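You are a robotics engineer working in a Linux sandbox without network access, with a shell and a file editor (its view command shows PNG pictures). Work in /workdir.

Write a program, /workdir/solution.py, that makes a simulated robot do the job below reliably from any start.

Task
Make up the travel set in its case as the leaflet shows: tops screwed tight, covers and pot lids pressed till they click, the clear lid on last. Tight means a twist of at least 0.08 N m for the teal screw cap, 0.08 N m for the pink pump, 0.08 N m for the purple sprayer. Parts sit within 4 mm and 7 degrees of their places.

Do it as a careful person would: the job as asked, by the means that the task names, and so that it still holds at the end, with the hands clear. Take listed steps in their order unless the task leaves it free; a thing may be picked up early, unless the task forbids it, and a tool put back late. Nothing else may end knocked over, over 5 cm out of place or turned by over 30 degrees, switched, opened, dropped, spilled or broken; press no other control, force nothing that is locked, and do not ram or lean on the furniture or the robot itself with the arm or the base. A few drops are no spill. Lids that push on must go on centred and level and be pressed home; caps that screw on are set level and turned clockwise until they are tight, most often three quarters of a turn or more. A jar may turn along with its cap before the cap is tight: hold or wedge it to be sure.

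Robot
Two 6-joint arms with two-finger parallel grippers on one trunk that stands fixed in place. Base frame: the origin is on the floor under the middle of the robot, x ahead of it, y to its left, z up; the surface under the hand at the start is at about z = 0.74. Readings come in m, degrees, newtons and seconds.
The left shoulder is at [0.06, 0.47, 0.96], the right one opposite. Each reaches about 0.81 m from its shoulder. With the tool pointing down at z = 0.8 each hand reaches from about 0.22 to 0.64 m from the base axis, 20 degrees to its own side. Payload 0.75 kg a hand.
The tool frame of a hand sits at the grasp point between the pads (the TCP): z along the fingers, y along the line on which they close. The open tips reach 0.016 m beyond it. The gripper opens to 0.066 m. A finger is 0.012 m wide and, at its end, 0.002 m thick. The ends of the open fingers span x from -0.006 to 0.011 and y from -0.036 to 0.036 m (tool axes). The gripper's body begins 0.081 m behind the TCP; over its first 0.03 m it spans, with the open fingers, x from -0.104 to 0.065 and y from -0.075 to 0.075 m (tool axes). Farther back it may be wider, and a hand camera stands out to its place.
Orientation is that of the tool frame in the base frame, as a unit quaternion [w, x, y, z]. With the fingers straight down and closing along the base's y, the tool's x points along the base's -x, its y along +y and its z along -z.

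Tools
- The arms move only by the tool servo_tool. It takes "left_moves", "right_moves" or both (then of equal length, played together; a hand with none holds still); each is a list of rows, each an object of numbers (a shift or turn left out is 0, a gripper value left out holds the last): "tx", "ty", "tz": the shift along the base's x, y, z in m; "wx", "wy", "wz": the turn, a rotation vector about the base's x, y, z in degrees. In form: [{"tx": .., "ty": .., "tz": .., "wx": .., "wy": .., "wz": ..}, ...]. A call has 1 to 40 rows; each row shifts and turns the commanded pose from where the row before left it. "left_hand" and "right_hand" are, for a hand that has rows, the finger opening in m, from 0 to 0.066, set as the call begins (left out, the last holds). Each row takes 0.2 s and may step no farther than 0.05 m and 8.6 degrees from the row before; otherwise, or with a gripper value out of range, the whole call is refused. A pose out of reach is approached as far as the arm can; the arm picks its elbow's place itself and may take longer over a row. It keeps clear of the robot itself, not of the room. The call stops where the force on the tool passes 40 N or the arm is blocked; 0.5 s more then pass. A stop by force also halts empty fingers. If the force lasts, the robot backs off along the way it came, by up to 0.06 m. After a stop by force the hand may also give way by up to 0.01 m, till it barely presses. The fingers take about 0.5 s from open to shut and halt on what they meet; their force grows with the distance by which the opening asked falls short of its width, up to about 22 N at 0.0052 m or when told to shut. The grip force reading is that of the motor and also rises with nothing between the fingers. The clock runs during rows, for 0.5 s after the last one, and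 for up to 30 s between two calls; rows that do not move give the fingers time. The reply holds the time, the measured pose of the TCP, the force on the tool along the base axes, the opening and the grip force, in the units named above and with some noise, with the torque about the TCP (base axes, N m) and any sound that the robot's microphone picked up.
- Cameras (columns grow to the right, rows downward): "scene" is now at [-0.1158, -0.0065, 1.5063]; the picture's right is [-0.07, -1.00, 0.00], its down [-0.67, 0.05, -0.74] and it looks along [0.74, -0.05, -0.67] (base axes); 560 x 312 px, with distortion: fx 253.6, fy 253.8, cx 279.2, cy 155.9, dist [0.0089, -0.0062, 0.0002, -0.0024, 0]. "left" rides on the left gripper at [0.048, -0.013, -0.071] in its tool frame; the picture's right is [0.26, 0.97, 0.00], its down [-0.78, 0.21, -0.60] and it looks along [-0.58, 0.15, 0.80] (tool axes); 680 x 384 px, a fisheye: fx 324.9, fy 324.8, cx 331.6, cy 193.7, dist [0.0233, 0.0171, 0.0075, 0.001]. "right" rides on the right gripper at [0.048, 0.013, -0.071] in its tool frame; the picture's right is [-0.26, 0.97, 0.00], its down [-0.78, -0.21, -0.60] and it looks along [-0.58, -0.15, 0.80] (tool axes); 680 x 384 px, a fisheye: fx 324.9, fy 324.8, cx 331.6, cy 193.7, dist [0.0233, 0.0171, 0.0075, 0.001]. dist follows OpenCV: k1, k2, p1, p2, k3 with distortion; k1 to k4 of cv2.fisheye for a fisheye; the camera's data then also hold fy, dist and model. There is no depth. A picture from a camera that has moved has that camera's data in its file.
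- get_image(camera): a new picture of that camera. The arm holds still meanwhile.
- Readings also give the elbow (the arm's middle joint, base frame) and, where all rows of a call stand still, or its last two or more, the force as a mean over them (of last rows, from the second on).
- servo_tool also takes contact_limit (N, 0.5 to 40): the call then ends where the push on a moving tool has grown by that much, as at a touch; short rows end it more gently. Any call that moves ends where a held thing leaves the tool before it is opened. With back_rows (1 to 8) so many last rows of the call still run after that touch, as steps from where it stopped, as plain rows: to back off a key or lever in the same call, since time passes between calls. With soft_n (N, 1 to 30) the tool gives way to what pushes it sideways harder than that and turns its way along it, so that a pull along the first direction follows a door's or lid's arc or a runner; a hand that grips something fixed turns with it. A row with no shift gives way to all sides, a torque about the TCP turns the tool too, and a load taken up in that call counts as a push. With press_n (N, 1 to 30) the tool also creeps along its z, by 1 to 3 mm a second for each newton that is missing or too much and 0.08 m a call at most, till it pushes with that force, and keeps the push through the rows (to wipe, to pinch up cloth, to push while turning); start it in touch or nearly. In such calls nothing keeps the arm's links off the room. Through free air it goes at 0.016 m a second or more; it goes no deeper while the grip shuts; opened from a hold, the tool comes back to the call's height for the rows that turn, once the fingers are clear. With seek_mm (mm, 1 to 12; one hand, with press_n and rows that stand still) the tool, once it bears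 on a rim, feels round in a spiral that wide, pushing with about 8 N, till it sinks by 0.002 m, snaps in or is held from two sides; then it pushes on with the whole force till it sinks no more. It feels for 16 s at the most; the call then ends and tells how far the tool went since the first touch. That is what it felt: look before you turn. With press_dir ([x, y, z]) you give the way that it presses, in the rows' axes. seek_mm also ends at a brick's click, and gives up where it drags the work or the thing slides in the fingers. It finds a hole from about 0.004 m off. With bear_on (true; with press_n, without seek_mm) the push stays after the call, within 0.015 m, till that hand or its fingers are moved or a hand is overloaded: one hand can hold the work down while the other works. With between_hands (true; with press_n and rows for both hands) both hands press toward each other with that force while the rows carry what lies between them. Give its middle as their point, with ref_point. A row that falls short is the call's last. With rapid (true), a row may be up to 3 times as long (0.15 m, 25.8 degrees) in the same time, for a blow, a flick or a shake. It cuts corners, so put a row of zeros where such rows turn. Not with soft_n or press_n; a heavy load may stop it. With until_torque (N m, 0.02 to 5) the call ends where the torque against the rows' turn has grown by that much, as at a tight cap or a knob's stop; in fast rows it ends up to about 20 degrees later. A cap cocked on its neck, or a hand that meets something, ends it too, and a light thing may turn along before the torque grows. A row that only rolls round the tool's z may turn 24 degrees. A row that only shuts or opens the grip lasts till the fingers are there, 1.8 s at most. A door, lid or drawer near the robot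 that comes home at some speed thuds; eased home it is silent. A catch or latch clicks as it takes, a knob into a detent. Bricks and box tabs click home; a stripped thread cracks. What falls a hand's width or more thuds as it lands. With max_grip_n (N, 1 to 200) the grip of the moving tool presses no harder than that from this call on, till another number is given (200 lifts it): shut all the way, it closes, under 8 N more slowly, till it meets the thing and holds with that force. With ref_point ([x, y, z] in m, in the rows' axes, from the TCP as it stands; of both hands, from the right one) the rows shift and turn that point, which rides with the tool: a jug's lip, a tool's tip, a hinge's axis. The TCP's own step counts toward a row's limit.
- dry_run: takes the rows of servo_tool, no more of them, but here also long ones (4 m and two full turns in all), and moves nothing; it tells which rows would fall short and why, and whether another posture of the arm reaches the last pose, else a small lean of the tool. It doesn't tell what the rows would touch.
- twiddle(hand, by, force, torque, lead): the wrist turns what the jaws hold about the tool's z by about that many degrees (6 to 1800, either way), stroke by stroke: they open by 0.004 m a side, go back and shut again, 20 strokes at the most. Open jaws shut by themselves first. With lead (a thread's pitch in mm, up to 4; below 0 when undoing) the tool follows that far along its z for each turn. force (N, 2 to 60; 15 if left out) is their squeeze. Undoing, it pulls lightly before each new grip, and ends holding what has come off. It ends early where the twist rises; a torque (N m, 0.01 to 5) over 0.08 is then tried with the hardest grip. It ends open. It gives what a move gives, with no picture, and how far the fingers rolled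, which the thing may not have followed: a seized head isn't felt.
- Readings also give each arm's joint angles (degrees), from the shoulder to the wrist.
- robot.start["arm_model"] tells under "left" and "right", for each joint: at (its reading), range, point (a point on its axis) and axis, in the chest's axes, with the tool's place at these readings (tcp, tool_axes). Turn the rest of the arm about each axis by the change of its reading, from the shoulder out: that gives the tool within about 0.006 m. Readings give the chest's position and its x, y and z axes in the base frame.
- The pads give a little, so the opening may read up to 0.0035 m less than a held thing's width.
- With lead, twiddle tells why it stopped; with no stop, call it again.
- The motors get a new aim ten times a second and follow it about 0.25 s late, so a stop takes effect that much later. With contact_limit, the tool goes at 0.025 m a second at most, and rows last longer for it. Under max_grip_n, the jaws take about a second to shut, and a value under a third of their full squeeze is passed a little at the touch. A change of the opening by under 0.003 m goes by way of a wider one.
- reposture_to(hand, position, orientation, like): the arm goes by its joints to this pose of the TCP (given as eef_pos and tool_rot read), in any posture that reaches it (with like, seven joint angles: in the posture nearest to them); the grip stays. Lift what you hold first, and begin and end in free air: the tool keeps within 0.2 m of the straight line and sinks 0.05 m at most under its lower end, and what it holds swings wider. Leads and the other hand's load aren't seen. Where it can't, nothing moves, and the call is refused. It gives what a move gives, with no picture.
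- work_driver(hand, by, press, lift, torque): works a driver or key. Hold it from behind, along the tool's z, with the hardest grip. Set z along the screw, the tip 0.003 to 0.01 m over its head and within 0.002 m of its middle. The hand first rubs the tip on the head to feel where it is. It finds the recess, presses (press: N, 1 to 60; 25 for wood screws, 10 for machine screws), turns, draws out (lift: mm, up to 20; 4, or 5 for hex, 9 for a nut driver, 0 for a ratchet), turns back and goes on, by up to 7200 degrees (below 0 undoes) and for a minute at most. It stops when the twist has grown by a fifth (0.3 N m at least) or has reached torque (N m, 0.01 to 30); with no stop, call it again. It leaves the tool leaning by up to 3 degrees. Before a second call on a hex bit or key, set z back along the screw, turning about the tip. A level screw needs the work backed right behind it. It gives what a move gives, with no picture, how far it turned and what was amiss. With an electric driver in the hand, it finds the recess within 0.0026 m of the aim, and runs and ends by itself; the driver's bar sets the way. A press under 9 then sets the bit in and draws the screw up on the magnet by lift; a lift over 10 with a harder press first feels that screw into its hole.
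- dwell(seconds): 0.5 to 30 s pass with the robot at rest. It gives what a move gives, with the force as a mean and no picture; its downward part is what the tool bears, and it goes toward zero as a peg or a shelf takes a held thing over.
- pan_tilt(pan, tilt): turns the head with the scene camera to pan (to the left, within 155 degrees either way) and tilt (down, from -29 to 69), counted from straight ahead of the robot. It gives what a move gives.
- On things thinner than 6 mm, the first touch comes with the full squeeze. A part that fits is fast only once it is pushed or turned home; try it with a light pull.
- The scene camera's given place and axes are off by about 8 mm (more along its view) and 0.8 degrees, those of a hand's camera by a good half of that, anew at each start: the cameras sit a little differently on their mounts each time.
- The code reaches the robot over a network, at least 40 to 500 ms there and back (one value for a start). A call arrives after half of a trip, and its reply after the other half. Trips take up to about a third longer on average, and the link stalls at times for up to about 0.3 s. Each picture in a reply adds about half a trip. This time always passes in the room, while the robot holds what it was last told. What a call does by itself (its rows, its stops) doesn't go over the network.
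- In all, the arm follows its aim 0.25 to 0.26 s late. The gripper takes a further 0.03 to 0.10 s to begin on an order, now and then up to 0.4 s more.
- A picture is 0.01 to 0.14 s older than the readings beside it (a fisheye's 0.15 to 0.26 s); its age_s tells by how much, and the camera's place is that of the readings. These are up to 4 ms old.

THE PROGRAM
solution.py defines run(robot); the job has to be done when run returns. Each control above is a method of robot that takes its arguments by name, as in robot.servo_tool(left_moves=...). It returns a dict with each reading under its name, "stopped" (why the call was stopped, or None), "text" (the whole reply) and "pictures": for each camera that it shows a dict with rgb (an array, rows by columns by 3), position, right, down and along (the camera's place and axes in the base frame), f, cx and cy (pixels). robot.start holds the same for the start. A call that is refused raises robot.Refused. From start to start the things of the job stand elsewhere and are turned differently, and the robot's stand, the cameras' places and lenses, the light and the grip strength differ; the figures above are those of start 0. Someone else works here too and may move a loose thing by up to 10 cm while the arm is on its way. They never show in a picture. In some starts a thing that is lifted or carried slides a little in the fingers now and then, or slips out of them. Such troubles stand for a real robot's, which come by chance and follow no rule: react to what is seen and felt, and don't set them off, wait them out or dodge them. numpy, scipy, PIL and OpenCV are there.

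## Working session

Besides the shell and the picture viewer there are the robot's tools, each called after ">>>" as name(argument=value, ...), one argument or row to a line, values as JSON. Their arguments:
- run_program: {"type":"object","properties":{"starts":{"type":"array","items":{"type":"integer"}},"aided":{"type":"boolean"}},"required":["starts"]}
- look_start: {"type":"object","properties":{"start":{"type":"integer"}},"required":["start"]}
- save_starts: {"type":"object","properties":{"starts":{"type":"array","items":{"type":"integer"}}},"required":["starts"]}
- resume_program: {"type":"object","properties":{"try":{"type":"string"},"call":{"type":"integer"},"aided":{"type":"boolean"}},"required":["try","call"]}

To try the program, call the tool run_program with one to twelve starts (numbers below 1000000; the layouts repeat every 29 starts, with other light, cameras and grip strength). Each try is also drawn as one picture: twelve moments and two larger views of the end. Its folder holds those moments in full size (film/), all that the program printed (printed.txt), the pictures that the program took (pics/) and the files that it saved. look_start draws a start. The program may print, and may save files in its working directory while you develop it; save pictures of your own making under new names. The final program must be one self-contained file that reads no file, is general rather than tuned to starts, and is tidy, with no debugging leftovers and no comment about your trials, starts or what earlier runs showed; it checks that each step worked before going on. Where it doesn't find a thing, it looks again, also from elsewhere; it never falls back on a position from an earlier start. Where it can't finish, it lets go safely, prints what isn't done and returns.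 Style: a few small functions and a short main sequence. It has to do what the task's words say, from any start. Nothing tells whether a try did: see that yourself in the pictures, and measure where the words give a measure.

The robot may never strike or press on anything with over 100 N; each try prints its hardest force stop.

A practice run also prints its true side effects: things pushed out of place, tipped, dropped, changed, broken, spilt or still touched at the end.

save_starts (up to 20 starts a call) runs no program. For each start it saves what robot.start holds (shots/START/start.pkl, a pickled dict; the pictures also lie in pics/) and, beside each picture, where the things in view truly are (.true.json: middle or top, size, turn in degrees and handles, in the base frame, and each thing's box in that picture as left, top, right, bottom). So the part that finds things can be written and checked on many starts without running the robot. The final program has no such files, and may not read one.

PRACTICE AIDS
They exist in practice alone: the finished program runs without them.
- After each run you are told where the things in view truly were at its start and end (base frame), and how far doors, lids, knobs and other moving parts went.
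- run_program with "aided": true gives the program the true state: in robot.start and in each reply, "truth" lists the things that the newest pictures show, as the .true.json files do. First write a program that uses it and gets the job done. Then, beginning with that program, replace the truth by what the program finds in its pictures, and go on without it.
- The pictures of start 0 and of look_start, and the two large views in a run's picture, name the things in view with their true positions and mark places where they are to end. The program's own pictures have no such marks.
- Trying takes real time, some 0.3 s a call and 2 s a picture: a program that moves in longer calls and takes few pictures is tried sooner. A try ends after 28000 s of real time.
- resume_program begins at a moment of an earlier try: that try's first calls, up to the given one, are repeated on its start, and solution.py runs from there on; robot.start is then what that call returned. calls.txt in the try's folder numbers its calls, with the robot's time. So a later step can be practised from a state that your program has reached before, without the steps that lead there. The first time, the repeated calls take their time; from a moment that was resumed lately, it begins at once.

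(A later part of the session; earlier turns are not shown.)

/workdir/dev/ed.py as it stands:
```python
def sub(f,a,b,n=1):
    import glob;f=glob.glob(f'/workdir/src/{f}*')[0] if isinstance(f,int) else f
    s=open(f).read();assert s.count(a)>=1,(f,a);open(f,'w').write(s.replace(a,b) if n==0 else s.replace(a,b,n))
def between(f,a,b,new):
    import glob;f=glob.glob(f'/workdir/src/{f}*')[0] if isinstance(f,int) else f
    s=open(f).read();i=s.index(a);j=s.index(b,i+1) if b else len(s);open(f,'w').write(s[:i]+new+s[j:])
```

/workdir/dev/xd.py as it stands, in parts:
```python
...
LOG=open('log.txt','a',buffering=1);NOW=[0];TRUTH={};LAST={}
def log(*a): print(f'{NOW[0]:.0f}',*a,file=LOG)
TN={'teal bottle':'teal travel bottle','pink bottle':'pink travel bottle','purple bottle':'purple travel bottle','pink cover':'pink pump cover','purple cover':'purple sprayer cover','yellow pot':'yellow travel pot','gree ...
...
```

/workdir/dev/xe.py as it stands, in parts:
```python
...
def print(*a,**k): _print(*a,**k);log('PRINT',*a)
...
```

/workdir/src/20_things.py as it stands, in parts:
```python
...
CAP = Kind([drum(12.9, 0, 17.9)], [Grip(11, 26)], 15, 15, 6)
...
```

```bash
cd /workdir && dev/lg 200 | head -150
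```

```text
131 take_stock cpu 6
131 PRINT 131 take_stock cpu 6
131 PRINT 131 PRINT 131 take_stock cpu 6
131 PRINT 131 PRINT 131 PRINT 131 take_stock cpu 6
131 PRINT 131 PRINT 131 PRINT 131 PRINT 131 take_stock cpu 6
131 PRINT 131 PRINT 131 PRINT 131 PRINT 131 PRINT 131 take_stock cpu 6
131 PRINT 131 PRINT 131 PRINT 131 PRINT 131 PRINT 131 PRINT 131 take_stock cpu 6
131 PRINT 131 PRINT 131 PRINT 131 PRINT 131 PRINT 131 PRINT 131 PRINT 131 take_stock cpu 6
131 PRINT 131 PRINT 131 PRINT 131 PRINT 131 PRINT 131 PRINT 131 PRINT 131 PRINT 131 take_stock cpu 6
131 PRINT 131 PRINT 131 PRINT 131 PRINT 131 PRINT 131 PRINT 131 PRINT 131 PRINT 131 PRINT 131 take_stock cpu 6
131 PRINT 131 PRINT 131 PRINT 131 PRINT 131 PRINT 131 PRINT 131 PRINT 131 PRINT 131 PRINT 131 PRINT 131 take_stock cpu 6
131 PRINT 131 PRINT 131 PRINT 131 PRINT 131 PRINT 131 PRINT 131 PRINT 131 PRINT 131 PRINT 131 PRINT 131 PRINT 131 take_stock cpu 6
131 PRINT 131 PRINT 131 PRINT 131 PRINT 131 PRINT 131 PRINT 131 PRINT 131 PRINT 131 PRINT 131 PRINT 131 PRINT 131 PRINT 131 take_stock cpu 6
131 PRINT 131 PRINT 131 PRINT 131 PRINT 131 PRINT 131 PRINT 131 PRINT 131 PRINT 131 PRINT 131 PRINT 131 PRINT 131 PRINT 131 PRINT 131 take_stock cpu 6
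131 PRINT 131 PRINT 131 PRINT 131 PRINT 131 PRINT 131 PRINT 131 PRINT 131 PRINT 131 PRINT 131 PRINT 131 PRINT 131 PRINT 131 PRINT 131 PRINT 131 take_stock cpu 6
131 PRINT 131 PRINT 131 PRINT 131 PRINT 131 PRINT 131 PRINT 131 PRINT 131 PRINT 131 PRINT 131 PRINT 131 PRINT 131 PRINT 131 PRINT 131 PRINT 131 PRINT 131 take_stock cpu 6
131 PRINT 131 PRINT 131 PRINT 131 PRINT 131 PRINT 131 PRINT 131 PRINT 131 PRINT 131 PRINT 131 PRINT 131 PRINT 131 PRINT 131 PRINT 131 PRINT 131 PRINT 131 PRINT 131 take_stock cpu 6
131 PRINT 131 PRINT 131 PRINT 131 PRINT 131 PRINT 131 PRINT 131 PRINT 131 PRINT 131 PRINT 131 PRINT 131 PRINT 131 PRINT 131 PRINT 131 PRINT 131 PRINT 131 PRINT 131 PRINT 131 take_stock cpu 6
131 PRINT 131 PRINT 131 PRINT 131 PRINT 131 PRINT 131 PRINT 131 PRINT 131 PRINT 131 PRINT 131 PRINT 131 PRINT 131 PRINT 131 PRINT 131 PRINT 131 PRINT 131 PRINT 131 PRINT 131 PRINT 131 take_stock cpu 6
131 PRINT 131 PRINT 131 PRINT 131 PRINT 131 PRINT 131 PRINT 131 PRINT 131 PRINT 131 PRINT 131 PRINT 131 PRINT 131 PRINT 131 PRINT 131 PRINT 131 PRINT 131 PRINT 131 PRINT 131 PRINT 131 PRINT 131 take_s
131 PRINT 131 PRINT 131 PRINT 131 PRINT 131 PRINT 131 PRINT 131 PRINT 131 PRINT 131 PRINT 131 PRINT 131 PRINT 131 PRINT 131 PRINT 131 PRINT 131 PRINT 131 PRINT 131 PRINT 131 PRINT 131 PRINT 131 PRINT 
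131 PRINT 131 PRINT 131 PRINT 131 PRINT 131 PRINT 131 PRINT 131 PRINT 131 PRINT 131 PRINT 131 PRINT 131 PRINT 131 PRINT 131 PRINT 131 PRINT 131 PRINT 131 PRINT 131 PRINT 131 PRINT 131 PRINT 131 PRINT 
131 PRINT 131 PRINT 131 PRINT 131 PRINT 131 PRINT 131 PRINT 131 PRINT 131 PRINT 131 PRINT 131 PRINT 131 PRINT 131 PRINT 131 PRINT 131 PRINT 131 PRINT 131 PRINT 131 PRINT 131 PRINT 131 PRINT 131 PRINT 
131 PRINT 131 PRINT 131 PRINT 131 PRINT 131 PRINT 131 PRINT 131 PRINT 131 PRINT 131 PRINT 131 PRINT 131 PRINT 131 PRINT 131 PRINT 131 PRINT 131 PRINT 131 PRINT 131 PRINT 131 PRINT 131 PRINT 131 PRINT 
131 PRINT 131 PRINT 131 PRINT 131 PRINT 131 PRINT 131 PRINT 131 PRINT 131 PRINT 131 PRINT 131 PRINT 131 PRINT 131 PRINT 131 PRINT 131 PRINT 131 PRINT 131 PRINT 131 PRINT 131 PRINT 131 PRINT 131 PRINT 
131 PRINT 131 PRINT 131 PRINT 131 PRINT 131 PRINT 131 PRINT 131 PRINT 131 PRINT 131 PRINT 131 PRINT 131 PRINT 131 PRINT 131 PRINT 131 PRINT 131 PRINT 131 PRINT 131 PRINT 131 PRINT 131 PRINT 131 PRINT 
131 PRINT 131 PRINT 131 PRINT 131 PRINT 131 PRINT 131 PRINT 131 PRINT 131 PRINT 131 PRINT 131 PRINT 131 PRINT 131 PRINT 131 PRINT 131 PRINT 131 PRINT 131 PRINT 131 PRINT 131 PRINT 131 PRINT 131 PRINT 
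131 PRINT 131 PRINT 131 PRINT 131 PRINT 131 PRINT 131 PRINT 131 PRINT 131 PRINT 131 PRINT 131 PRINT 131 PRINT 131 PRINT 131 PRINT 131 PRINT 131 PRINT 131 PRINT 131 PRINT 131 PRINT 131 PRINT 131 PRINT 
131 PRINT 131 PRINT 131 PRINT 131 PRINT 131 PRINT 131 PRINT 131 PRINT 131 PRINT 131 PRINT 131 PRINT 131 PRINT 131 PRINT 131 PRINT 131 PRINT 131 PRINT 131 PRINT 131 PRINT 131 PRINT 131 PRINT 131 PRINT 
131 PRINT 131 PRINT 131 PRINT 131 PRINT 131 PRINT 131 PRINT 131 PRINT 131 PRINT 131 PRINT 131 PRINT 131 PRINT 131 PRINT 131 PRINT 131 PRINT 131 PRINT 131 PRINT 131 PRINT 131 PRINT 131 PRINT 131 PRINT 
131 PRINT 131 PRINT 131 PRINT 131 PRINT 131 PRINT 131 PRINT 131 PRINT 131 PRINT 131 PRINT 131 PRINT 131 PRINT 131 PRINT 131 PRINT 131 PRINT 131 PRINT 131 PRINT 131 PRINT 131 PRINT 131 PRINT 131 PRINT 
131 PRINT 131 PRINT 131 PRINT 131 PRINT 131 PRINT 131 PRINT 131 PRINT 131 PRINT 131 PRINT 131 PRINT 131 PRINT 131 PRINT 131 PRINT 131 PRINT 131 PRINT 131 PRINT 131 PRINT 131 PRINT 131 PRINT 131 PRINT 
131 PRINT 131 PRINT 131 PRINT 131 PRINT 131 PRINT 131 PRINT 131 PRINT 131 PRINT 131 PRINT 131 PRINT 131 PRINT 131 PRINT 131 PRINT 131 PRINT 131 PRINT 131 PRINT 131 PRINT 131 PRINT 131 PRINT 131 PRINT 
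131 PRINT 131 PRINT 131 PRINT 131 PRINT 131 PRINT 131 PRINT 131 PRINT 131 PRINT 131 PRINT 131 PRINT 131 PRINT 131 PRINT 131 PRINT 131 PRINT 131 PRINT 131 PRINT 131 PRINT 131 PRINT 131 PRINT 131 PRINT 
131 PRINT 131 PRINT 131 PRINT 131 PRINT 131 PRINT 131 PRINT 131 PRINT 131 PRINT 131 PRINT 131 PRINT 131 PRINT 131 PRINT 131 PRINT 131 PRINT 131 PRINT 131 PRINT 131 PRINT 131 PRINT 131 PRINT 131 PRINT 
131 PRINT 131 PRINT 131 PRINT 131 PRINT 131 PRINT 131 PRINT 131 PRINT 131 PRINT 131 PRINT 131 PRINT 131 PRINT 131 PRINT 131 PRINT 131 PRINT 131 PRINT 131 PRINT 131 PRINT 131 PRINT 131 PRINT 131 PRINT 
131 PRINT 131 PRINT 131 PRINT 131 PRINT 131 PRINT 131 PRINT 131 PRINT 131 PRINT 131 PRINT 131 PRINT 131 PRINT 131 PRINT 131 PRINT 131 PRINT 131 PRINT 131 PRINT 131 PRINT 131 PRINT 131 PRINT 131 PRINT 
131 PRINT 131 PRINT 131 PRINT 131 PRINT 131 PRINT 131 PRINT 131 PRINT 131 PRINT 131 PRINT 131 PRINT 131 PRINT 131 PRINT 131 PRINT 131 PRINT 131 PRINT 131 PRINT 131 PRINT 131 PRINT 131 PRINT 131 PRINT 
131 PRINT 131 PRINT 131 PRINT 131 PRINT 131 PRINT 131 PRINT 131 PRINT 131 PRINT 131 PRINT 131 PRINT 131 PRINT 131 PRINT 131 PRINT 131 PRINT 131 PRINT 131 PRINT 131 PRINT 131 PRINT 131 PRINT 131 PRINT 
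131 PRINT 131 PRINT 131 PRINT 131 PRINT 131 PRINT 131 PRINT 131 PRINT 131 PRINT 131 PRINT 131 PRINT 131 PRINT 131 PRINT 131 PRINT 131 PRINT 131 PRINT 131 PRINT 131 PRINT 131 PRINT 131 PRINT 131 PRINT 
131 PRINT 131 PRINT 131 PRINT 131 PRINT 131 PRINT 131 PRINT 131 PRINT 131 PRINT 131 PRINT 131 PRINT 131 PRINT 131 PRINT 131 PRINT 131 PRINT 131 PRINT 131 PRINT 131 PRINT 131 PRINT 131 PRINT 131 PRINT 
131 PRINT 131 PRINT 131 PRINT 131 PRINT 131 PRINT 131 PRINT 131 PRINT 131 PRINT 131 PRINT 131 PRINT 131 PRINT 131 PRINT 131 PRINT 131 PRINT 131 PRINT 131 PRINT 131 PRINT 131 PRINT 131 PRINT 131 PRINT 
131 PRINT 131 PRINT 131 PRINT 131 PRINT 131 PRINT 131 PRINT 131 PRINT 131 PRINT 131 PRINT 131 PRINT 131 PRINT 131 PRINT 131 PRINT 131 PRINT 131 PRINT 131 PRINT 131 PRINT 131 PRINT 131 PRINT 131 PRINT 
131 PRINT 131 PRINT 131 PRINT 131 PRINT 131 PRINT 131 PRINT 131 PRINT 131 PRINT 131 PRINT 131 PRINT 131 PRINT 131 PRINT 131 PRINT 131 PRINT 131 PRINT 131 PRINT 131 PRINT 131 PRINT 131 PRINT 131 PRINT 
131 PRINT 131 PRINT 131 PRINT 131 PRINT 131 PRINT 131 PRINT 131 PRINT 131 PRINT 131 PRINT 131 PRINT 131 PRINT 131 PRINT 131 PRINT 131 PRINT 131 PRINT 131 PRINT 131 PRINT 131 PRINT 131 PRINT 131 PRINT 
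131 PRINT 131 PRINT 131 PRINT 131 PRINT 131 PRINT 131 PRINT 131 PRINT 131 PRINT 131 PRINT 131 PRINT 131 PRINT 131 PRINT 131 PRINT 131 PRINT 131 PRINT 131 PRINT 131 PRINT 131 PRINT 131 PRINT 131 PRINT 
131 PRINT 131 PRINT 131 PRINT 131 PRINT 131 PRINT 131 PRINT 131 PRINT 131 PRINT 131 PRINT 131 PRINT 131 PRINT 131 PRINT 131 PRINT 131 PRINT 131 PRINT 131 PRINT 131 PRINT 131 PRINT 131 PRINT 131 PRINT 
131 PRINT 131 PRINT 131 PRINT 131 PRINT 131 PRINT 131 PRINT 131 PRINT 131 PRINT 131 PRINT 131 PRINT 131 PRINT 131 PRINT 131 PRINT 131 PRINT 131 PRINT 131 PRINT 131 PRINT 131 PRINT 131 PRINT 131 PRINT 
131 PRINT 131 PRINT 131 PRINT 131 PRINT 131 PRINT 131 PRINT 131 PRINT 131 PRINT 131 PRINT 131 PRINT 131 PRINT 131 PRINT 131 PRINT 131 PRINT 131 PRINT 131 PRINT 131 PRINT 131 PRINT 131 PRINT 131 PRINT 
131 PRINT 131 PRINT 131 PRINT 131 PRINT 131 PRINT 131 PRINT 131 PRINT 131 PRINT 131 PRINT 131 PRINT 131 PRINT 131 PRINT 131 PRINT 131 PRINT 131 PRINT 131 PRINT 131 PRINT 131 PRINT 131 PRINT 131 PRINT 
131 PRINT 131 PRINT 131 PRINT 131 PRINT 131 PRINT 131 PRINT 131 PRINT 131 PRINT 131 PRINT 131 PRINT 131 PRINT 131 PRINT 131 PRINT 131 PRINT 131 PRINT 131 PRINT 131 PRINT 131 PRINT 131 PRINT 131 PRINT 
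131 PRINT 131 PRINT 131 PRINT 131 PRINT 131 PRINT 131 PRINT 131 PRINT 131 PRINT 131 PRINT 131 PRINT 131 PRINT 131 PRINT 131 PRINT 131 PRINT 131 PRINT 131 PRINT 131 PRINT 131 PRINT 131 PRINT 131 PRINT 
131 PRINT 131 PRINT 131 PRINT 131 PRINT 131 PRINT 131 PRINT 131 PRINT 131 PRINT 131 PRINT 131 PRINT 131 PRINT 131 PRINT 131 PRINT 131 PRINT 131 PRINT 131 PRINT 131 PRINT 131 PRINT 131 PRINT 131 PRINT 
131 PRINT 131 PRINT 131 PRINT 131 PRINT 131 PRINT 131 PRINT 131 PRINT 131 PRINT 131 PRINT 131 PRINT 131 PRINT 131 PRINT 131 PRINT 131 PRINT 131 PRINT 131 PRINT 131 PRINT 131 PRINT 131 PRINT 131 PRINT 
131 PRINT 131 PRINT 131 PRINT 131 PRINT 131 PRINT 131 PRINT 131 PRINT 131 PRINT 131 PRINT 131 PRINT 131 PRINT 131 PRINT 131 PRINT 131 PRINT 131 PRINT 131 PRINT 131 PRINT 131 PRINT 131 PRINT 131 PRINT 
131 PRINT 131 PRINT 131 PRINT 131 PRINT 131 PRINT 131 PRINT 131 PRINT 131 PRINT 131 PRINT 131 PRINT 131 PRINT 131 PRINT 131 PRINT 131 PRINT 131 PRINT 131 PRINT 131 PRINT 131 PRINT 131 PRINT 131 PRINT 
131 PRINT 131 PRINT 131 PRINT 131 PRINT 131 PRINT 131 PRINT 131 PRINT 131 PRINT 131 PRINT 131 PRINT 131 PRINT 131 PRINT 131 PRINT 131 PRINT 131 PRINT 131 PRINT 131 PRINT 131 PRINT 131 PRINT 131 PRINT 
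131 PRINT 131 PRINT 131 PRINT 131 PRINT 131 PRINT 131 PRINT 131 PRINT 131 PRINT 131 PRINT 131 PRINT 131 PRINT 131 PRINT 131 PRINT 131 PRINT 131 PRINT 131 PRINT 131 PRINT 131 PRINT 131 PRINT 131 PRINT 
131 PRINT 131 PRINT 131 PRINT 131 PRINT 131 PRINT 131 PRINT 131 PRINT 131 PRINT 131 PRINT 131 PRINT 131 PRINT 131 PRINT 131 PRINT 131 PRINT 131 PRINT 131 PRINT 131 PRINT 131 PRINT 131 PRINT 131 PRINT 
131 PRINT 131 PRINT 131 PRINT 131 PRINT 131 PRINT 131 PRINT 131 PRINT 131 PRINT 131 PRINT 131 PRINT 131 PRINT 131 PRINT 131 PRINT 131 PRINT 131 PRINT 131 PRINT 131 PRINT 131 PRINT 131 PRINT 131 PRINT 
131 PRINT 131 PRINT 131 PRINT 131 PRINT 131 PRINT 131 PRINT 131 PRINT 131 PRINT 131 PRINT 131 PRINT 131 PRINT 131 PRINT 131 PRINT 131 PRINT 131 PRINT 131 PRINT 131 PRINT 131 PRINT 131 PRINT 131 PRINT 
131 PRINT 131 PRINT 131 PRINT 131 PRINT 131 PRINT 131 PRINT 131 PRINT 131 PRINT 131 PRINT 131 PRINT 131 PRINT 131 PRINT 131 PRINT 131 PRINT 131 PRINT 131 PRINT 131 PRINT 131 PRINT 131 PRINT 131 PRINT 
131 PRINT 131 PRINT 131 PRINT 131 PRINT 131 PRINT 131 PRINT 131 PRINT 131 PRINT 131 PRINT 131 PRINT 131 PRINT 131 PRINT 131 PRINT 131 PRINT 131 PRINT 131 PRINT 131 PRINT 131 PRINT 131 PRINT 131 PRINT 
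131 PRINT 131 PRINT 131 PRINT 131 PRINT 131 PRINT 131 PRINT 131 PRINT 131 PRINT 131 PRINT 131 PRINT 131 PRINT 131 PRINT 131 PRINT 131 PRINT 131 PRINT 131 PRINT 131 PRINT 131 PRINT 131 PRINT 131 PRINT 
131 PRINT 131 PRINT 131 PRINT 131 PRINT 131 PRINT 131 PRINT 131 PRINT 131 PRINT 131 PRINT 131 PRINT 131 PRINT 131 PRINT 131 PRINT 131 PRINT 131 PRINT 131 PRINT 131 PRINT 131 PRINT 131 PRINT 131 PRINT 
131 PRINT 131 PRINT 131 PRINT 131 PRINT 131 PRINT 131 PRINT 131 PRINT 131 PRINT 131 PRINT 131 PRINT 131 PRINT 131 PRINT 131 PRINT 131 PRINT 131 PRINT 131 PRINT 131 PRINT 131 PRINT 131 PRINT 131 PRINT 
131 PRINT 131 PRINT 131 PRINT 131 PRINT 131 PRINT 131 PRINT 131 PRINT 131 PRINT 131 PRINT 131 PRINT 131 PRINT 131 PRINT 131 PRINT 131 PRINT 131 PRINT 131 PRINT 131 PRINT 131 PRINT 131 PRINT 131 PRINT 
131 PRINT 131 PRINT 131 PRINT 131 PRINT 131 PRINT 131 PRINT 131 PRINT 131 PRINT 131 PRINT 131 PRINT 131 PRINT 131 PRINT 131 PRINT 131 PRINT 131 PRINT 131 PRINT 131 PRINT 131 PRINT 131 PRINT 131 PRINT 
131 PRINT 131 PRINT 131 PRINT 131 PRINT 131 PRINT 131 PRINT 131 PRINT 131 PRINT 131 PRINT 131 PRINT 131 PRINT 131 PRINT 131 PRINT 131 PRINT 131 PRINT 131 PRINT 131 PRINT 131 PRINT 131 PRINT 131 PRINT 
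131 PRINT 131 PRINT 131 PRINT 131 PRINT 131 PRINT 131 PRINT 131 PRINT 131 PRINT 131 PRINT 131 PRINT 131 PRINT 131 PRINT 131 PRINT 131 PRINT 131 PRINT 131 PRINT 131 PRINT 131 PRINT 131 PRINT 131 PRINT 
131 PRINT 131 PRINT 131 PRINT 131 PRINT 131 PRINT 131 PRINT 131 PRINT 131 PRINT 131 PRINT 131 PRINT 131 PRINT 131 PRINT 131 PRINT 131 PRINT 131 PRINT 131 PRINT 131 PRINT 131 PRINT 131 PRINT 131 PRINT 
131 PRINT 131 PRINT 131 PRINT 131 PRINT 131 PRINT 131 PRINT 131 PRINT 131 PRINT 131 PRINT 131 PRINT 131 PRINT 131 PRINT 131 PRINT 131 PRINT 131 PRINT 131 PRINT 131 PRINT 131 PRINT 131 PRINT 131 PRINT 
131 PRINT 131 PRINT 131 PRINT 131 PRINT 131 PRINT 131 PRINT 131 PRINT 131 PRINT 131 PRINT 131 PRINT 131 PRINT 131 PRINT 131 PRINT 131 PRINT 131 PRINT 131 PRINT 131 PRINT 131 PRINT 131 PRINT 131 PRINT 
131 PRINT 131 PRINT 131 PRINT 131 PRINT 131 PRINT 131 PRINT 131 PRINT 131 PRINT 131 PRINT 131 PRINT 131 PRINT 131 PRINT 131 PRINT 131 PRINT 131 PRINT 131 PRINT 131 PRINT 131 PRINT 131 PRINT 131 PRINT 
131 PRINT 131 PRINT 131 PRINT 131 PRINT 131 PRINT 131 PRINT 131 PRINT 131 PRINT 131 PRINT 131 PRINT 131 PRINT 131 PRINT 131 PRINT 131 PRINT 131 PRINT 131 PRINT 131 PRINT 131 PRINT 131 PRINT 131 PRINT 
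131 PRINT 131 PRINT 131 PRINT 131 PRINT 131 PRINT 131 PRINT 131 PRINT 131 PRINT 131 PRINT 131 PRINT 131 PRINT 131 PRINT 131 PRINT 131 PRINT 131 PRINT 131 PRINT 131 PRINT 131 PRINT 131 PRINT 131 PRINT 
131 PRINT 131 PRINT 131 PRINT 131 PRINT 131 PRINT 131 PRINT 131 PRINT 131 PRINT 131 PRINT 131 PRINT 131 PRINT 131 PRINT 131 PRINT 131 PRINT 131 PRINT 131 PRINT 131 PRINT 131 PRINT 131 PRINT 131 PRINT 
131 PRINT 131 PRINT 131 PRINT 131 PRINT 131 PRINT 131 PRINT 131 PRINT 131 PRINT 131 PRINT 131 PRINT 131 PRINT 131 PRINT 131 PRINT 131 PRINT 131 PRINT 131 PRINT 131 PRINT 131 PRINT 131 PRINT 131 PRINT 
131 PRINT 131 PRINT 131 PRINT 131 PRINT 131 PRINT 131 PRINT 131 PRINT 131 PRINT 131 PRINT 131 PRINT 131 PRINT 131 PRINT 131 PRINT 131 PRINT 131 PRINT 131 PRINT 131 PRINT 131 PRINT 131 PRINT 131 PRINT 
131 PRINT 131 PRINT 131 PRINT 131 PRINT 131 PRINT 131 PRINT 131 PRINT 131 PRINT 131 PRINT 131 PRINT 131 PRINT 131 PRINT 131 PRINT 131 PRINT 131 PRINT 131 PRINT 131 PRINT 131 PRINT 131 PRINT 131 PRINT 
131 PRINT 131 PRINT 131 PRINT 131 PRINT 131 PRINT 131 PRINT 131 PRINT 131 PRINT 131 PRINT 131 PRINT 131 PRINT 131 PRINT 131 PRINT 131 PRINT 131 PRINT 131 PRINT 131 PRINT 131 PRINT 131 PRINT 131 PRINT 
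131 PRINT 131 PRINT 131 PRINT 131 PRINT 131 PRINT 131 PRINT 131 PRINT 131 PRINT 131 PRINT 131 PRINT 131 PRINT 131 PRINT 131 PRINT 131 PRINT 131 PRINT 131 PRINT 131 PRINT 131 PRINT 131 PRINT 131 PRINT 
131 PRINT 131 PRINT 131 PRINT 131 PRINT 131 PRINT 131 PRINT 131 PRINT 131 PRINT 131 PRINT 131 PRINT 131 PRINT 131 PRINT 131 PRINT 131 PRINT 131 PRINT 131 PRINT 131 PRINT 131 PRINT 131 PRINT 131 PRINT 
131 PRINT 131 PRINT 131 PRINT 131 PRINT 131 PRINT 131 PRINT 131 PRINT 131 PRINT 131 PRINT 131 PRINT 131 PRINT 131 PRINT 131 PRINT 131 PRINT 131 PRINT 131 PRINT 131 PRINT 131 PRINT 131 PRINT 131 PRINT 
131 PRINT 131 PRINT 131 PRINT 131 PRINT 131 PRINT 131 PRINT 131 PRINT 131 PRINT 131 PRINT 131 PRINT 131 PRINT 131 PRINT 131 PRINT 131 PRINT 131 PRINT 131 PRINT 131 PRINT 131 PRINT 131 PRINT 131 PRINT 
131 PRINT 131 PRINT 131 PRINT 131 PRINT 131 PRINT 131 PRINT 131 PRINT 131 PRINT 131 PRINT 131 PRINT 131 PRINT 131 PRINT 131 PRINT 131 PRINT 131 PRINT 131 PRINT 131 PRINT 131 PRINT 131 PRINT 131 PRINT 
131 PRINT 131 PRINT 131 PRINT 131 PRINT 131 PRINT 131 PRINT 131 PRINT 131 PRINT 131 PRINT 131 PRINT 131 PRINT 131 PRINT 131 PRINT 131 PRINT 131 PRINT 131 PRINT 131 PRINT 131 PRINT 131 PRINT 131 PRINT 
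131 PRINT 131 PRINT 131 PRINT 131 PRINT 131 PRINT 131 PRINT 131 PRINT 131 PRINT 131 PRINT 131 PRINT 131 PRINT 131 PRINT 131 PRINT 131 PRINT 131 PRINT 131 PRINT 131 PRINT 131 PRINT 131 PRINT 131 PRINT 
131 PRINT 131 PRINT 131 PRINT 131 PRINT 131 PRINT 131 PRINT 131 PRINT 131 PRINT 131 PRINT 131 PRINT 131 PRINT 131 PRINT 131 PRINT 131 PRINT 131 PRINT 131 PRINT 131 PRINT 131 PRINT 131 PRINT 131 PRINT 
131 PRINT 131 PRINT 131 PRINT 131 PRINT 131 PRINT 131 PRINT 131 PRINT 131 PRINT 131 PRINT 131 PRINT 131 PRINT 131 PRINT 131 PRINT 131 PRINT 131 PRINT 131 PRINT 131 PRINT 131 PRINT 131 PRINT 131 PRINT 
131 PRINT 131 PRINT 131 PRINT 131 PRINT 131 PRINT 131 PRINT 131 PRINT 131 PRINT 131 PRINT 131 PRINT 131 PRINT 131 PRINT 131 PRINT 131 PRINT 131 PRINT 131 PRINT 131 PRINT 131 PRINT 131 PRINT 131 PRINT 
131 PRINT 131 PRINT 131 PRINT 131 PRINT 131 PRINT 131 PRINT 131 PRINT 131 PRINT 131 PRINT 131 PRINT 131 PRINT 131 PRINT 131 PRINT 131 PRINT 131 PRINT 131 PRINT 131 PRINT 131 PRINT 131 PRINT 131 PRINT 
131 PRINT 131 PRINT 131 PRINT 131 PRINT 131 PRINT 131 PRINT 131 PRINT 131 PRINT 131 PRINT 131 PRINT 131 PRINT 131 PRINT 131 PRINT 131 PRINT 131 PRINT 131 PRINT 131 PRINT 131 PRINT 131 PRINT 131 PRINT 
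131 PRINT 131 PRINT 131 PRINT 131 PRINT 131 PRINT 131 PRINT 131 PRINT 131 PRINT 131 PRINT 131 PRINT 131 PRINT 131 PRINT 131 PRINT 131 PRINT 131 PRINT 131 PRINT 131 PRINT 131 PRINT 131 PRINT 131 PRINT 
131 PRINT 131 PRINT 131 PRINT 131 PRINT 131 PRINT 131 PRINT 131 PRINT 131 PRINT 131 PRINT 131 PRINT 131 PRINT 131 PRINT 131 PRINT 131 PRINT 131 PRINT 131 PRINT 131 PRINT 131 PRINT 131 PRINT 131 PRINT 
131 PRINT 131 PRINT 131 PRINT 131 PRINT 131 PRINT 131 PRINT 131 PRINT 131 PRINT 131 PRINT 131 PRINT 131 PRINT 131 PRINT 131 PRINT 131 PRINT 131 PRINT 131 PRINT 131 PRINT 131 PRINT 131 PRINT 131 PRINT 
131 PRINT 131 PRINT 131 PRINT 131 PRINT 131 PRINT 131 PRINT 131 PRINT 131 PRINT 131 PRINT 131 PRINT 131 PRINT 131 PRINT 131 PRINT 131 PRINT 131 PRINT 131 PRINT 131 PRINT 131 PRINT 131 PRINT 131 PRINT 
131 PRINT 131 PRINT 131 PRINT 131 PRINT 131 PRINT 131 PRINT 131 PRINT 131 PRINT 131 PRINT 131 PRINT 131 PRINT 131 PRINT 131 PRINT 131 PRINT 131 PRINT 131 PRINT 131 PRINT 131 PRINT 131 PRINT 131 PRINT 
131 PRINT 131 PRINT 131 PRINT 131 PRINT 131 PRINT 131 PRINT 131 PRINT 131 PRINT 131 PRINT 131 PRINT 131 PRINT 131 PRINT 131 PRINT 131 PRINT 131 PRINT 131 PRINT 131 PRINT 131 PRINT 131 PRINT 131 PRINT 
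131 PRINT 131 PRINT 131 PRINT 131 PRINT 131 PRINT 131 PRINT 131 PRINT 131 PRINT 131 PRINT 131 PRINT 131 PRINT 131 PRINT 131 PRINT 131 PRINT 131 PRINT 131 PRINT 131 PRINT 131 PRINT 131 PRINT 131 PRINT 
131 PRINT 131 PRINT 131 PRINT 131 PRINT 131 PRINT 131 PRINT 131 PRINT 131 PRINT 131 PRINT 131 PRINT 131 PRINT 131 PRINT 131 PRINT 131 PRINT 131 PRINT 131 PRINT 131 PRINT 131 PRINT 131 PRINT 131 PRINT 
131 PRINT 131 PRINT 131 PRINT 131 PRINT 131 PRINT 131 PRINT 131 PRINT 131 PRINT 131 PRINT 131 PRINT 131 PRINT 131 PRINT 131 PRINT 131 PRINT 131 PRINT 131 PRINT 131 PRINT 131 PRINT 131 PRINT 131 PRINT 
131 PRINT 131 PRINT 131 PRINT 131 PRINT 131 PRINT 131 PRINT 131 PRINT 131 PRINT 131 PRINT 131 PRINT 131 PRINT 131 PRINT 131 PRINT 131 PRINT 131 PRINT 131 PRINT 131 PRINT 131 PRINT 131 PRINT 131 PRINT 
131 PRINT 131 PRINT 131 PRINT 131 PRINT 131 PRINT 131 PRINT 131 PRINT 131 PRINT 131 PRINT 131 PRINT 131 PRINT 131 PRINT 131 PRINT 131 PRINT 131 PRINT 131 PRINT 131 PRINT 131 PRINT 131 PRINT 131 PRINT 
131 PRINT 131 PRINT 131 PRINT 131 PRINT 131 PRINT 131 PRINT 131 PRINT 131 PRINT 131 PRINT 131 PRINT 131 PRINT 131 PRINT 131 PRINT 131 PRINT 131 PRINT 131 PRINT 131 PRINT 131 PRINT 131 PRINT 131 PRINT 
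131 PRINT 131 PRINT 131 PRINT 131 PRINT 131 PRINT 131 PRINT 131 PRINT 131 PRINT 131 PRINT 131 PRINT 131 PRINT 131 PRINT 131 PRINT 131 PRINT 131 PRINT 131 PRINT 131 PRINT 131 PRINT 131 PRINT 131 PRINT 
131 PRINT 131 PRINT 131 PRINT 131 PRINT 131 PRINT 131 PRINT 131 PRINT 131 PRINT 131 PRINT 131 PRINT 131 PRINT 131 PRINT 131 PRINT 131 PRINT 131 PRINT 131 PRINT 131 PRINT 131 PRINT 131 PRINT 131 PRINT 
131 PRINT 131 PRINT 131 PRINT 131 PRINT 131 PRINT 131 PRINT 131 PRINT 131 PRINT 131 PRINT 131 PRINT 131 PRINT 131 PRINT 131 PRINT 131 PRINT 131 PRINT 131 PRINT 131 PRINT 131 PRINT 131 PRINT 131 PRINT 
131 PRINT 131 PRINT 131 PRINT 131 PRINT 131 PRINT 131 PRINT 131 PRINT 131 PRINT 131 PRINT 131 PRINT 131 PRINT 131 PRINT 131 PRINT 131 PRINT 131 PRINT 131 PRINT 131 PRINT 131 PRINT 131 PRINT 131 PRINT 
131 PRINT 131 PRINT 131 PRINT 131 PRINT 131 PRINT 131 PRINT 131 PRINT 131 PRINT 131 PRINT 131 PRINT 131 PRINT 131 PRINT 131 PRINT 131 PRINT 131 PRINT 131 PRINT 131 PRINT 131 PRINT 131 PRINT 131 PRINT 
131 PRINT 131 PRINT 131 PRINT 131 PRINT 131 PRINT 131 PRINT 131 PRINT 131 PRINT 131 PRINT 131 PRINT 131 PRINT 131 PRINT 131 PRINT 131 PRINT 131 PRINT 131 PRINT 131 PRINT 131 PRINT 131 PRINT 131 PRINT 
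131 PRINT 131 PRINT 131 PRINT 131 PRINT 131 PRINT 131 PRINT 131 PRINT 131 PRINT 131 PRINT 131 PRINT 131 PRINT 131 PRINT 131 PRINT 131 PRINT 131 PRINT 131 PRINT 131 PRINT 131 PRINT 131 PRINT 131 PRINT 
131 PRINT 131 PRINT 131 PRINT 131 PRINT 131 PRINT 131 PRINT 131 PRINT 131 PRINT 131 PRINT 131 PRINT 131 PRINT 131 PRINT 131 PRINT 131 PRINT 131 PRINT 131 PRINT 131 PRINT 131 PRINT 131 PRINT 131 PRINT 
131 PRINT 131 PRINT 131 PRINT 131 PRINT 131 PRINT 131 PRINT 131 PRINT 131 PRINT 131 PRINT 131 PRINT 131 PRINT 131 PRINT 131 PRINT 131 PRINT 131 PRINT 131 PRINT 131 PRINT 131 PRINT 131 PRINT 131 PRINT 
131 PRINT 131 PRINT 131 PRINT 131 PRINT 131 PRINT 131 PRINT 131 PRINT 131 PRINT 131 PRINT 131 PRINT 131 PRINT 131 PRINT 131 PRINT 131 PRINT 131 PRINT 131 PRINT 131 PRINT 131 PRINT 131 PRINT 131 PRINT 
131 PRINT 131 PRINT 131 PRINT 131 PRINT 131 PRINT 131 PRINT 131 PRINT 131 PRINT 131 PRINT 131 PRINT 131 PRINT 131 PRINT 131 PRINT 131 PRINT 131 PRINT 131 PRINT 131 PRINT 131 PRINT 131 PRINT 131 PRINT 
131 PRINT 131 PRINT 131 PRINT 131 PRINT 131 PRINT 131 PRINT 131 PRINT 131 PRINT 131 PRINT 131 PRINT 131 PRINT 131 PRINT 131 PRINT 131 PRINT 131 PRINT 131 PRINT 131 PRINT 131 PRINT 131 PRINT 131 PRINT 
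131 PRINT 131 PRINT 131 PRINT 131 PRINT 131 PRINT 131 PRINT 131 PRINT 131 PRINT 131 PRINT 131 PRINT 131 PRINT 131 PRINT 131 PRINT 131 PRINT 131 PRINT 131 PRINT 131 PRINT 131 PRINT 131 PRINT 131 PRINT 
131 PRINT 131 PRINT 131 PRINT 131 PRINT 131 PRINT 131 PRINT 131 PRINT 131 PRINT 131 PRINT 131 PRINT 131 PRINT 131 PRINT 131 PRINT 131 PRINT 131 PRINT 131 PRINT 131 PRINT 131 PRINT 131 PRINT 131 PRINT 
131 PRINT 131 PRINT 131 PRINT 131 PRINT 131 PRINT 131 PRINT 131 PRINT 131 PRINT 131 PRINT 131 PRINT 131 PRINT 131 PRINT 131 PRINT 131 PRINT 131 PRINT 131 PRINT 131 PRINT 131 PRINT 131 PRINT 131 PRINT 
131 PRINT 131 PRINT 131 PRINT 131 PRINT 131 PRINT 131 PRINT 131 PRINT 131 PRINT 131 PRINT 131 PRINT 131 PRINT 131 PRINT 131 PRINT 131 PRINT 131 PRINT 131 PRINT 131 PRINT 131 PRINT 131 PRINT 131 PRINT 
131 PRINT 131 PRINT 131 PRINT 131 PRINT 131 PRINT 131 PRINT 131 PRINT 131 PRINT 131 PRINT 131 PRINT 131 PRINT 131 PRINT 131 PRINT 131 PRINT 131 PRINT 131 PRINT 131 PRINT 131 PRINT 131 PRINT 131 PRINT 
131 PRINT 131 PRINT 131 PRINT 131 PRINT 131 PRINT 131 PRINT 131 PRINT 131 PRINT 131 PRINT 131 PRINT 131 PRINT 131 PRINT 131 PRINT 131 PRINT 131 PRINT 131 PRINT 131 PRINT 131 PRINT 131 PRINT 131 PRINT 
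131 PRINT 131 PRINT 131 PRINT 131 PRINT 131 PRINT 131 PRINT 131 PRINT 131 PRINT 131 PRINT 131 PRINT 131 PRINT 131 PRINT 131 PRINT 131 PRINT 131 PRINT 131 PRINT 131 PRINT 131 PRINT 131 PRINT 131 PRINT 
131 PRINT 131 PRINT 131 PRINT 131 PRINT 131 PRINT 131 PRINT 131 PRINT 131 PRINT 131 PRINT 131 PRINT 131 PRINT 131 PRINT 131 PRINT 131 PRINT 131 PRINT 131 PRINT 131 PRINT 131 PRINT 131 PRINT 131 PRINT 
131 PRINT 131 PRINT 131 PRINT 131 PRINT 131 PRINT 131 PRINT 131 PRINT 131 PRINT 131 PRINT 131 PRINT 131 PRINT 131 PRINT 131 PRINT 131 PRINT 131 PRINT 131 PRINT 131 PRINT 131 PRINT 131 PRINT 131 PRINT 
131 PRINT 131 PRINT 131 PRINT 131 PRINT 131 PRINT 131 PRINT 131 PRINT 131 PRINT 131 PRINT 131 PRINT 131 PRINT 131 PRINT 131 PRINT 131 PRINT 131 PRINT 131 PRINT 131 PRINT 131 PRINT 131 PRINT 131 PRINT 
131 PRINT 131 PRINT 131 PRINT 131 PRINT 131 PRINT 131 PRINT 131 PRINT 131 PRINT 131 PRINT 131 PRINT 131 PRINT 131 PRINT 131 PRINT 131 PRINT 131 PRINT 131 PRINT 131 PRINT 131 PRINT 131 PRINT 131 PRINT 
131 PRINT 131 PRINT 131 PRINT 131 PRINT 131 PRINT 131 PRINT 131 PRINT 131 PRINT 131 PRINT 131 PRINT 131 PRINT 131 PRINT 131 PRINT 131 PRINT 131 PRINT 131 PRINT 131 PRINT 131 PRINT 131 PRINT 131 PRINT 
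131 PRINT 131 PRINT 131 PRINT 131 PRINT 131 PRINT 131 PRINT 131 PRINT 131 PRINT 131 PRINT 131 PRINT 131 PRINT 131 PRINT 131 PRINT 131 PRINT 131 PRINT 131 PRINT 131 PRINT 131 PRINT 131 PRINT 131 PRINT 
131 PRINT 131 PRINT 131 PRINT 131 PRINT 131 PRINT 131 PRINT 131 PRINT 131 PRINT 131 PRINT 131 PRINT 131 PRINT 131 PRINT 131 PRINT 131 PRINT 131 PRINT 131 PRINT 131 PRINT 131 PRINT 131 PRINT 131 PRINT 
131 PRINT 131 PRINT 131 PRINT 131 PRINT 131 PRINT 131 PRINT 131 PRINT 131 PRINT 131 PRINT 131 PRINT 131 PRINT 131 PRINT 131 PRINT 131 PRINT 131 PRINT 131 PRINT 131 PRINT 131 PRINT 131 PRINT 131 PRINT 
131 PRINT 131 PRINT 131 PRINT 131 PRINT 131 PRINT 131 PRINT 131 PRINT 131 PRINT 131 PRINT 131 PRINT 131 PRINT 131 PRINT 131 PRINT 131 PRINT 131 PRINT 131 PRINT 131 PRINT 131 PRINT 131 PRINT 131 PRINT 
131 PRINT 131 PRINT 131 PRINT 131 PRINT 131 PRINT 131 PRINT 131 PRINT 131 PRINT 131 PRINT 131 PRINT 131 PRINT 131 PRINT 131 PRINT 131 PRINT 131 PRINT 131 PRINT 131 PRINT 131 PRINT 131 PRINT 131 PRINT 
131 PRINT 131 PRINT 131 PRINT 131 PRINT 131 PRINT 131 PRINT 131 PRINT 131 PRINT 131 PRINT 131 PRINT 131 PRINT 131 PRINT 131 PRINT 131 PRINT 131 PRINT 131 PRINT 131 PRINT 131 PRINT 131 PRINT 131 PRINT 
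131 PRINT 131 PRINT 131 PRINT 131 PRINT 131 PRINT 131 PRINT 131 PRINT 131 PRINT 131 PRINT 131 PRINT 131 PRINT 131 PRINT 131 PRINT 131 PRINT 131 PRINT 131 PRINT 131 PRINT 131 PRINT 131 PRINT 131 PRINT 
131 PRINT 131 PRINT 131 PRINT 131 PRINT 131 PRINT 131 PRINT 131 PRINT 131 PRINT 131 PRINT 131 PRINT 131 PRINT 131 PRINT 131 PRINT 131 PRINT 131 PRINT 131 PRINT 131 PRINT 131 PRINT 131 PRINT 131 PRINT 
131 PRINT 131 PRINT 131 PRINT 131 PRINT 131 PRINT 131 PRINT 131 PRINT 131 PRINT 131 PRINT 131 PRINT 131 PRINT 131 PRINT 131 PRINT 131 PRINT 131 PRINT 131 PRINT 131 PRINT 131 PRINT 131 PRINT 131 PRINT 
131 PRINT 131 PRINT 131 PRINT 131 PRINT 131 PRINT 131 PRINT 131 PRINT 131 PRINT 131 PRINT 131 PRINT 131 PRINT 131 PRINT 131 PRINT 131 PRINT 131 PRINT 131 PRINT 131 PRINT 131 PRINT 131 PRINT 131 PRINT 
131 PRINT 131 PRINT 131 PRINT 131 PRINT 131 PRINT 131 PRINT 131 PRINT 131 PRINT 131 PRINT 131 PRINT 131 PRINT 131 PRINT 131 PRINT 131 PRINT 131 PRINT 131 PRINT 131 PRINT 131 PRINT 131 PRINT 131 PRINT 
131 PRINT 131 PRINT 131 PRINT 131 PRINT 131 PRINT 131 PRINT 131 PRINT 131 PRINT 131 PRINT 131 PRINT 131 PRINT 131 PRINT 131 PRINT 131 PRINT 131 PRINT 131 PRINT 131 PRINT 131 PRINT 131 PRINT 131 PRINT 
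131 PRINT 131 PRINT 131 PRINT 131 PRINT 131 PRINT 131 PRINT 131 PRINT 131 PRINT 131 PRINT 131 PRINT 131 PRINT 131 PRINT 131 PRINT 131 PRINT 131 PRINT 131 PRINT 131 PRINT 131 PRINT 131 PRINT 131 PRINT 
131 PRINT 131 PRINT 131 PRINT 131 PRINT 131 PRINT 131 PRINT 131 PRINT 131 PRINT 131 PRINT 131 PRINT 131 PRINT 131 PRINT 131 PRINT 131 PRINT 131 PRINT 131 PRINT 131 PRINT 131 PRINT 131 PRINT 131 PRINT 
131 PRINT 131 PRINT 131 PRINT 131 PRINT 131 PRINT 131 PRINT 131 PRINT 131 PRINT 131 PRINT 131 PRINT 131 PRINT 131 PRINT 131 PRINT 131 PRINT 131 PRINT 131 PRINT 131 PRINT 131 PRINT 131 PRINT 131 PRINT 
131 PRINT 131 PRINT 131 PRINT 131 PRINT 131 PRINT 131 PRINT 131 PRINT 131 PRINT 131 PRINT 131 PRINT 131 PRINT 131 PRINT 131 PRINT 131 PRINT 131 PRINT 131 PRINT 131 PRINT 131 PRINT 131 PRINT 131 PRINT 
131 PRINT 131 PRINT 131 PRINT 131 PRINT 131 PRINT 131 PRINT 131 PRINT 131 PRINT 131 PRINT 131 PRINT 131 PRINT 131 PRINT 131 PRINT 131 PRINT 131 PRINT 131 PRINT 131 PRINT 131 PRINT 131 PRINT 131 PRINT 
131 PRINT 131 PRINT 131 PRINT 131 PRINT 131 PRINT 131 PRINT 131 PRINT 131 PRINT 131 PRINT 131 PRINT 131 PRINT 131 PRINT 131 PRINT 131 PRINT 131 PRINT 131 PRINT 131 PRINT 131 PRINT 131 PRINT 131 PRINT 
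131 PRINT 131 PRINT 131 PRINT 131 PRINT 131 PRINT 131 PRINT 131 PRINT 131 PRINT 131 PRINT 131 PRINT 131 PRINT 131 PRINT 131 PRINT 131 PRINT 131 PRINT 131 PRINT 131 PRINT 131 PRINT 131 PRINT 131 PRINT 
131 PRINT 131 PRINT 131 PRINT 131 PRINT 131 PRINT 131 PRINT 131 PRINT 131 PRINT 131 PRINT 131 PRINT 131 PRINT 131 PRINT 131 PRINT 131 PRINT 131 PRINT 131 PRINT 131 PRINT 131 PRINT 131 PRINT 131 PRINT 
131 PRINT 131 PRINT 131 PRINT 131 PRINT 131 PRINT 131 PRINT 131 PRINT 131 PRINT 131 PRINT 131 PRINT 131 PRINT 131 PRINT 131 PRINT 131 PRINT 131 PRINT 131 PRINT 131 PRINT 131 PRINT 131 PRINT 131 PRINT 
```

```bash
cd /workdir && python - <<'EOF'
exec(open('dev/ed.py').read())
sub('dev/xd.py',"def log(*a): print(f'{NOW[0]:.0f}',*a,file=LOG)","def log(*a): LOG.write(' '.join(map(str,(f'{NOW[0]:.0f}',)+a))+'\\n')")
open('dev/lg','w').write('''#!/bin/bash
# lg [width] [dir glob] [grep]
d=$(ls -d /workdir/runs/${2:-*} | tail -1); grep -E "${3:-.}" $d/log.txt | sed -E 's/ +/ /g; s/\\[ /[/g; s/ \\]/]/g; s/-0\\. /0 /g; s/\\. / /g; s/\\.\\]/]/g' | cut -c1-${1:-200} | head -c ${CAP:-9000}
''')
EOF
rm -rf runs/026_start4/log.txt; dev/mk
```

```text
(no output)
```

>>> run_program(
  starts=[4],
  aided=true,
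)

```text
start 4: the program crashed; ended at 395 s after 235 calls; force stops 0; side effects: none; picture: runs/027_start4/film.png
truly, at the start (base frame, m): teal travel bottle middle [0.419, 0.263, 0.79], turned 172.0 degrees; pink travel bottle middle [0.327, 0.484, 0.79], turned -179.0 degrees; purple travel bottle middle [0.336, 0.557, 0.782], turned -143.0 degrees; yellow travel pot middle [0.351, -0.068, 0.768], turned -37.0 degrees; green travel pot middle [0.383, 0.006, 0.768], turned -109.0 degrees; clear case lid middle [0.514, 0.426, 0.816], turned 68.0 degrees; teal screw cap middle [0.382, 0.077, 0.757], turned 46.0 degrees; pink pump middle [0.548, -0.328, 0.753], turned 30.0 degrees; purple sprayer middle [0.322, -0.263, 0.761], turned -21.0 degrees; pink pump cover middle [0.411, -0.1, 0.762], turned -105.0 degrees; purple sprayer cover middle [0.32, -0.208, 0.762], turned 21.0 degrees; yellow pot lid middle [0.512, -0.194, 0.756], turned -16.0 degrees; green pot lid middle [0.521, -0.26, 0.756], turned 27.0 degrees; brown felt board middle [0.455, 0.118, 0.771], turned -90.0 degrees; travel case middle [0.495, 0.118, 0.764], turned -90.0 degrees
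truly, at the end (base frame, m): teal travel bottle middle [0.523, 0.175, 0.796], turned -90.0 degrees; pink travel bottle middle [0.523, 0.119, 0.796], turned -90.0 degrees; purple travel bottle middle [0.522, 0.063, 0.796], turned -90.0 degrees; yellow travel pot middle [0.351, -0.068, 0.768], turned -37.0 degrees; green travel pot middle [0.383, 0.006, 0.768], turned -109.0 degrees; clear case lid middle [0.514, 0.426, 0.816], turned 68.0 degrees; teal screw cap middle [0.523, 0.175, 0.838], turned -25.0 degrees; pink pump middle [0.548, -0.328, 0.753], turned 30.0 degrees; purple sprayer middle [0.323, -0.263, 0.761], turned -21.0 degrees; pink pump cover middle [0.411, -0.1, 0.762], turned -105.0 degrees; purple sprayer cover middle [0.32, -0.208, 0.762], turned 21.0 degrees; yellow pot lid middle [0.512, -0.194, 0.756], turned -16.0 degrees; green pot lid middle [0.521, -0.26, 0.756], turned 27.0 degrees; travel case middle [0.495, 0.118, 0.764], turned -90.0 degrees; brown felt board middle [0.455, 0.118, 0.771], turned -90.0 degrees; travel set leaflet middle [0.783, 0.178, 0.873], turned -79.0 degrees
truly, parts that move: pedal bin lid turns from 0 (shut) to 94 (open) degrees: -0 at the start, -0 to -0 on the way, -0 at the end
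teal bottle: the teal bottle is not where it was
teal screw cap: the teal screw cap is not where it was
teal screw cap: the teal screw cap does not screw on
teal screw cap: the teal screw cap does not screw on
teal screw cap: the teal screw cap does not screw on
teal screw cap: the teal screw cap does not screw on
teal screw cap: the teal screw cap does not screw on
teal screw cap: the teal screw cap does not screw on
teal screw cap: the teal screw cap does not screw on
teal screw cap: the teal screw cap does not screw on
teal screw cap: the teal screw cap does not screw on
teal screw cap: the teal screw cap does not screw on
Traceback (most recent call last):
  File "solution.py", line 1698, in run
    try:_run(spy)
        ~~~~^^^^^
  File "solution.py", line 1608, in run
    packer.fit_in(part)
    ~~~~~~~~~~~~~^^^^^^
  File "solution.py", line 1601, in fit_in
    raise Trouble(f"the {part.name} could not be fitted")
<run_path>.Trouble: the teal screw cap could not be fitted
```

```bash
cd /workdir && dev/lg
```

```text
131 take_stock cpu 6
131 look_round [314 498.2 780.4]
155 look_round [322.5 570.7 772.4]
174 == teal bottle call 92
174 pick teal bottle L50 a0 l0>0 c5
180 recover 
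184 PRINT teal bottle: the teal bottle is not where it was
184 == teal bottle call 97
184 search 
184 look_round [405.9 277.3 780.4]
197 take_stock cpu 15
197 pick teal bottle L50 a0 l0>0 c5
203 refit #48 [0 0.1 0 0 0 -0.7] 0.98/118
205 refit #49 [0.1 0 0 0 0 0.2] 0.94/232
215 check_hold #50 [-0.7 1.4 0.5 0 -0.4 0.4] 0.87/97 w33.7
215 sight_seat [-0.1 0.1 0.1 0 0 -0] 1.00/178
218 check_hold #51 [0.1 -0.2 0.2 0.4 0.2 -0.1] 0.84/95 w33.7
218 sight_seat [0.1 -0.1 0.1 0 0 0] 0.97/161
232 sink True [0.4 -0.1 -0.5 0 -0.2 -0.3]
238 == pink bottle call 132
238 pick pink bottle L50 a-10 l10>10 c6
242 refit #52 [3.6 0 1 0 -3.5 0.5] 1.00/63
244 refit #53 [-4 0.2 -1 0 3.6 -0.3] 0.98/181
256 check_hold #54 [-0.7 0.2 4.4 0.3 0.7 0.3] 0.95/100 w33.8
256 sight_seat [0.2 -0.2 0.2 0 -0.1 -0.1] 1.00/199
259 check_hold #55 [-0.1 0.3 0.4 -0.1 0.1 0.2] 0.87/91 w33.8
259 sight_seat [-0.1 0.2 0.1 0 0 0] 0.99/200
268 sink True [1 0.5 -1.6 0.3 0.3 -0.1]
273 == purple bottle call 154
273 pick purple bottle L50 a-20 l20>20 c7
278 refit #56 [-0.3 0.1 0 0 0 0.3] 0.98/62
280 refit #57 [0.1 0.1 0 0 0 0.1] 0.98/123
294 check_hold #58 [1.5 1.3 1.9 -0.7 2.5 -0.6] 0.89/87 w34.0
294 sight_seat [0.2 -0.1 0.3 0 0 0.1] 0.99/210
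297 check_hold #59 [0.1 0.3 0 -0.3 0.2 -0] 0.88/86 w34.0
297 sight_seat [0.2 0.1 0.1 0.1 0 -0] 0.99/225
309 sink True [-0.4 -1.9 1 0 0 -0.1]
315 == teal screw cap call 180
315 pick teal screw cap L11 a0 l0>0 c6
318 refit #60 [-0.1 -0.1 0 0 0 21.2] 0.93/90
320 recover 
325 PRINT teal screw cap: the teal screw cap is not where it was
325 == teal screw cap call 187
325 search 
325 look_round [369 90.8 757]
338 take_stock cpu 19
338 pick teal screw cap L11 a0 l0>0 c6
344 refit #66 [0 0.1 0 0 0 -7.4] 0.86/83
346 refit #67 [3.6 -1.6 2.9 -2.3 -13 -21.4] 0.60/117
357 check_hold #68 [1.5 0 4.2 -0.1 0.1 -0.1] 0.83/52 w24.9
357 sight_seat [-0.4 -1.5 -0.1 0.1 0.2 -0.2] 1.00/299 0.76/38
359 check_hold #69 [-0.6 0.4 0.8 -0.5 -0.4 -0.1] 0.61/39 w24.9
359 sight_seat [-0.1 -1.4 0.1 -0.1 0.1 -0.1] 1.00/300 0.76/37
363 sink True [0.1 -0.1 5.4 -0.1 -0.2 -0]
369 == teal screw cap call 215
374 PRINT teal screw cap: the teal screw cap does not screw on
374 == teal screw cap call 217
377 PRINT teal screw cap: the teal screw cap does not screw on
377 == teal screw cap call 219
379 PRINT teal screw cap: the teal screw cap does not screw on
379 == teal screw cap call 221
381 PRINT teal screw cap: the teal screw cap does not screw on
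381 == teal screw cap call 223
384 PRINT teal screw cap: the teal screw cap does not screw on
384 == teal screw cap call 225
386 PRINT teal screw cap: the teal screw cap does not screw on
386 == teal screw cap call 227
388 PRINT teal screw cap: the teal screw cap does not screw on
388 == teal screw cap call 229
390 PRINT teal screw cap: the teal screw cap does not screw on
390 == teal screw cap call 231
392 PRINT teal screw cap: the teal screw cap does not screw on
392 == teal screw cap call 233
395 PRINT teal screw cap: the teal screw cap does not screw on
```

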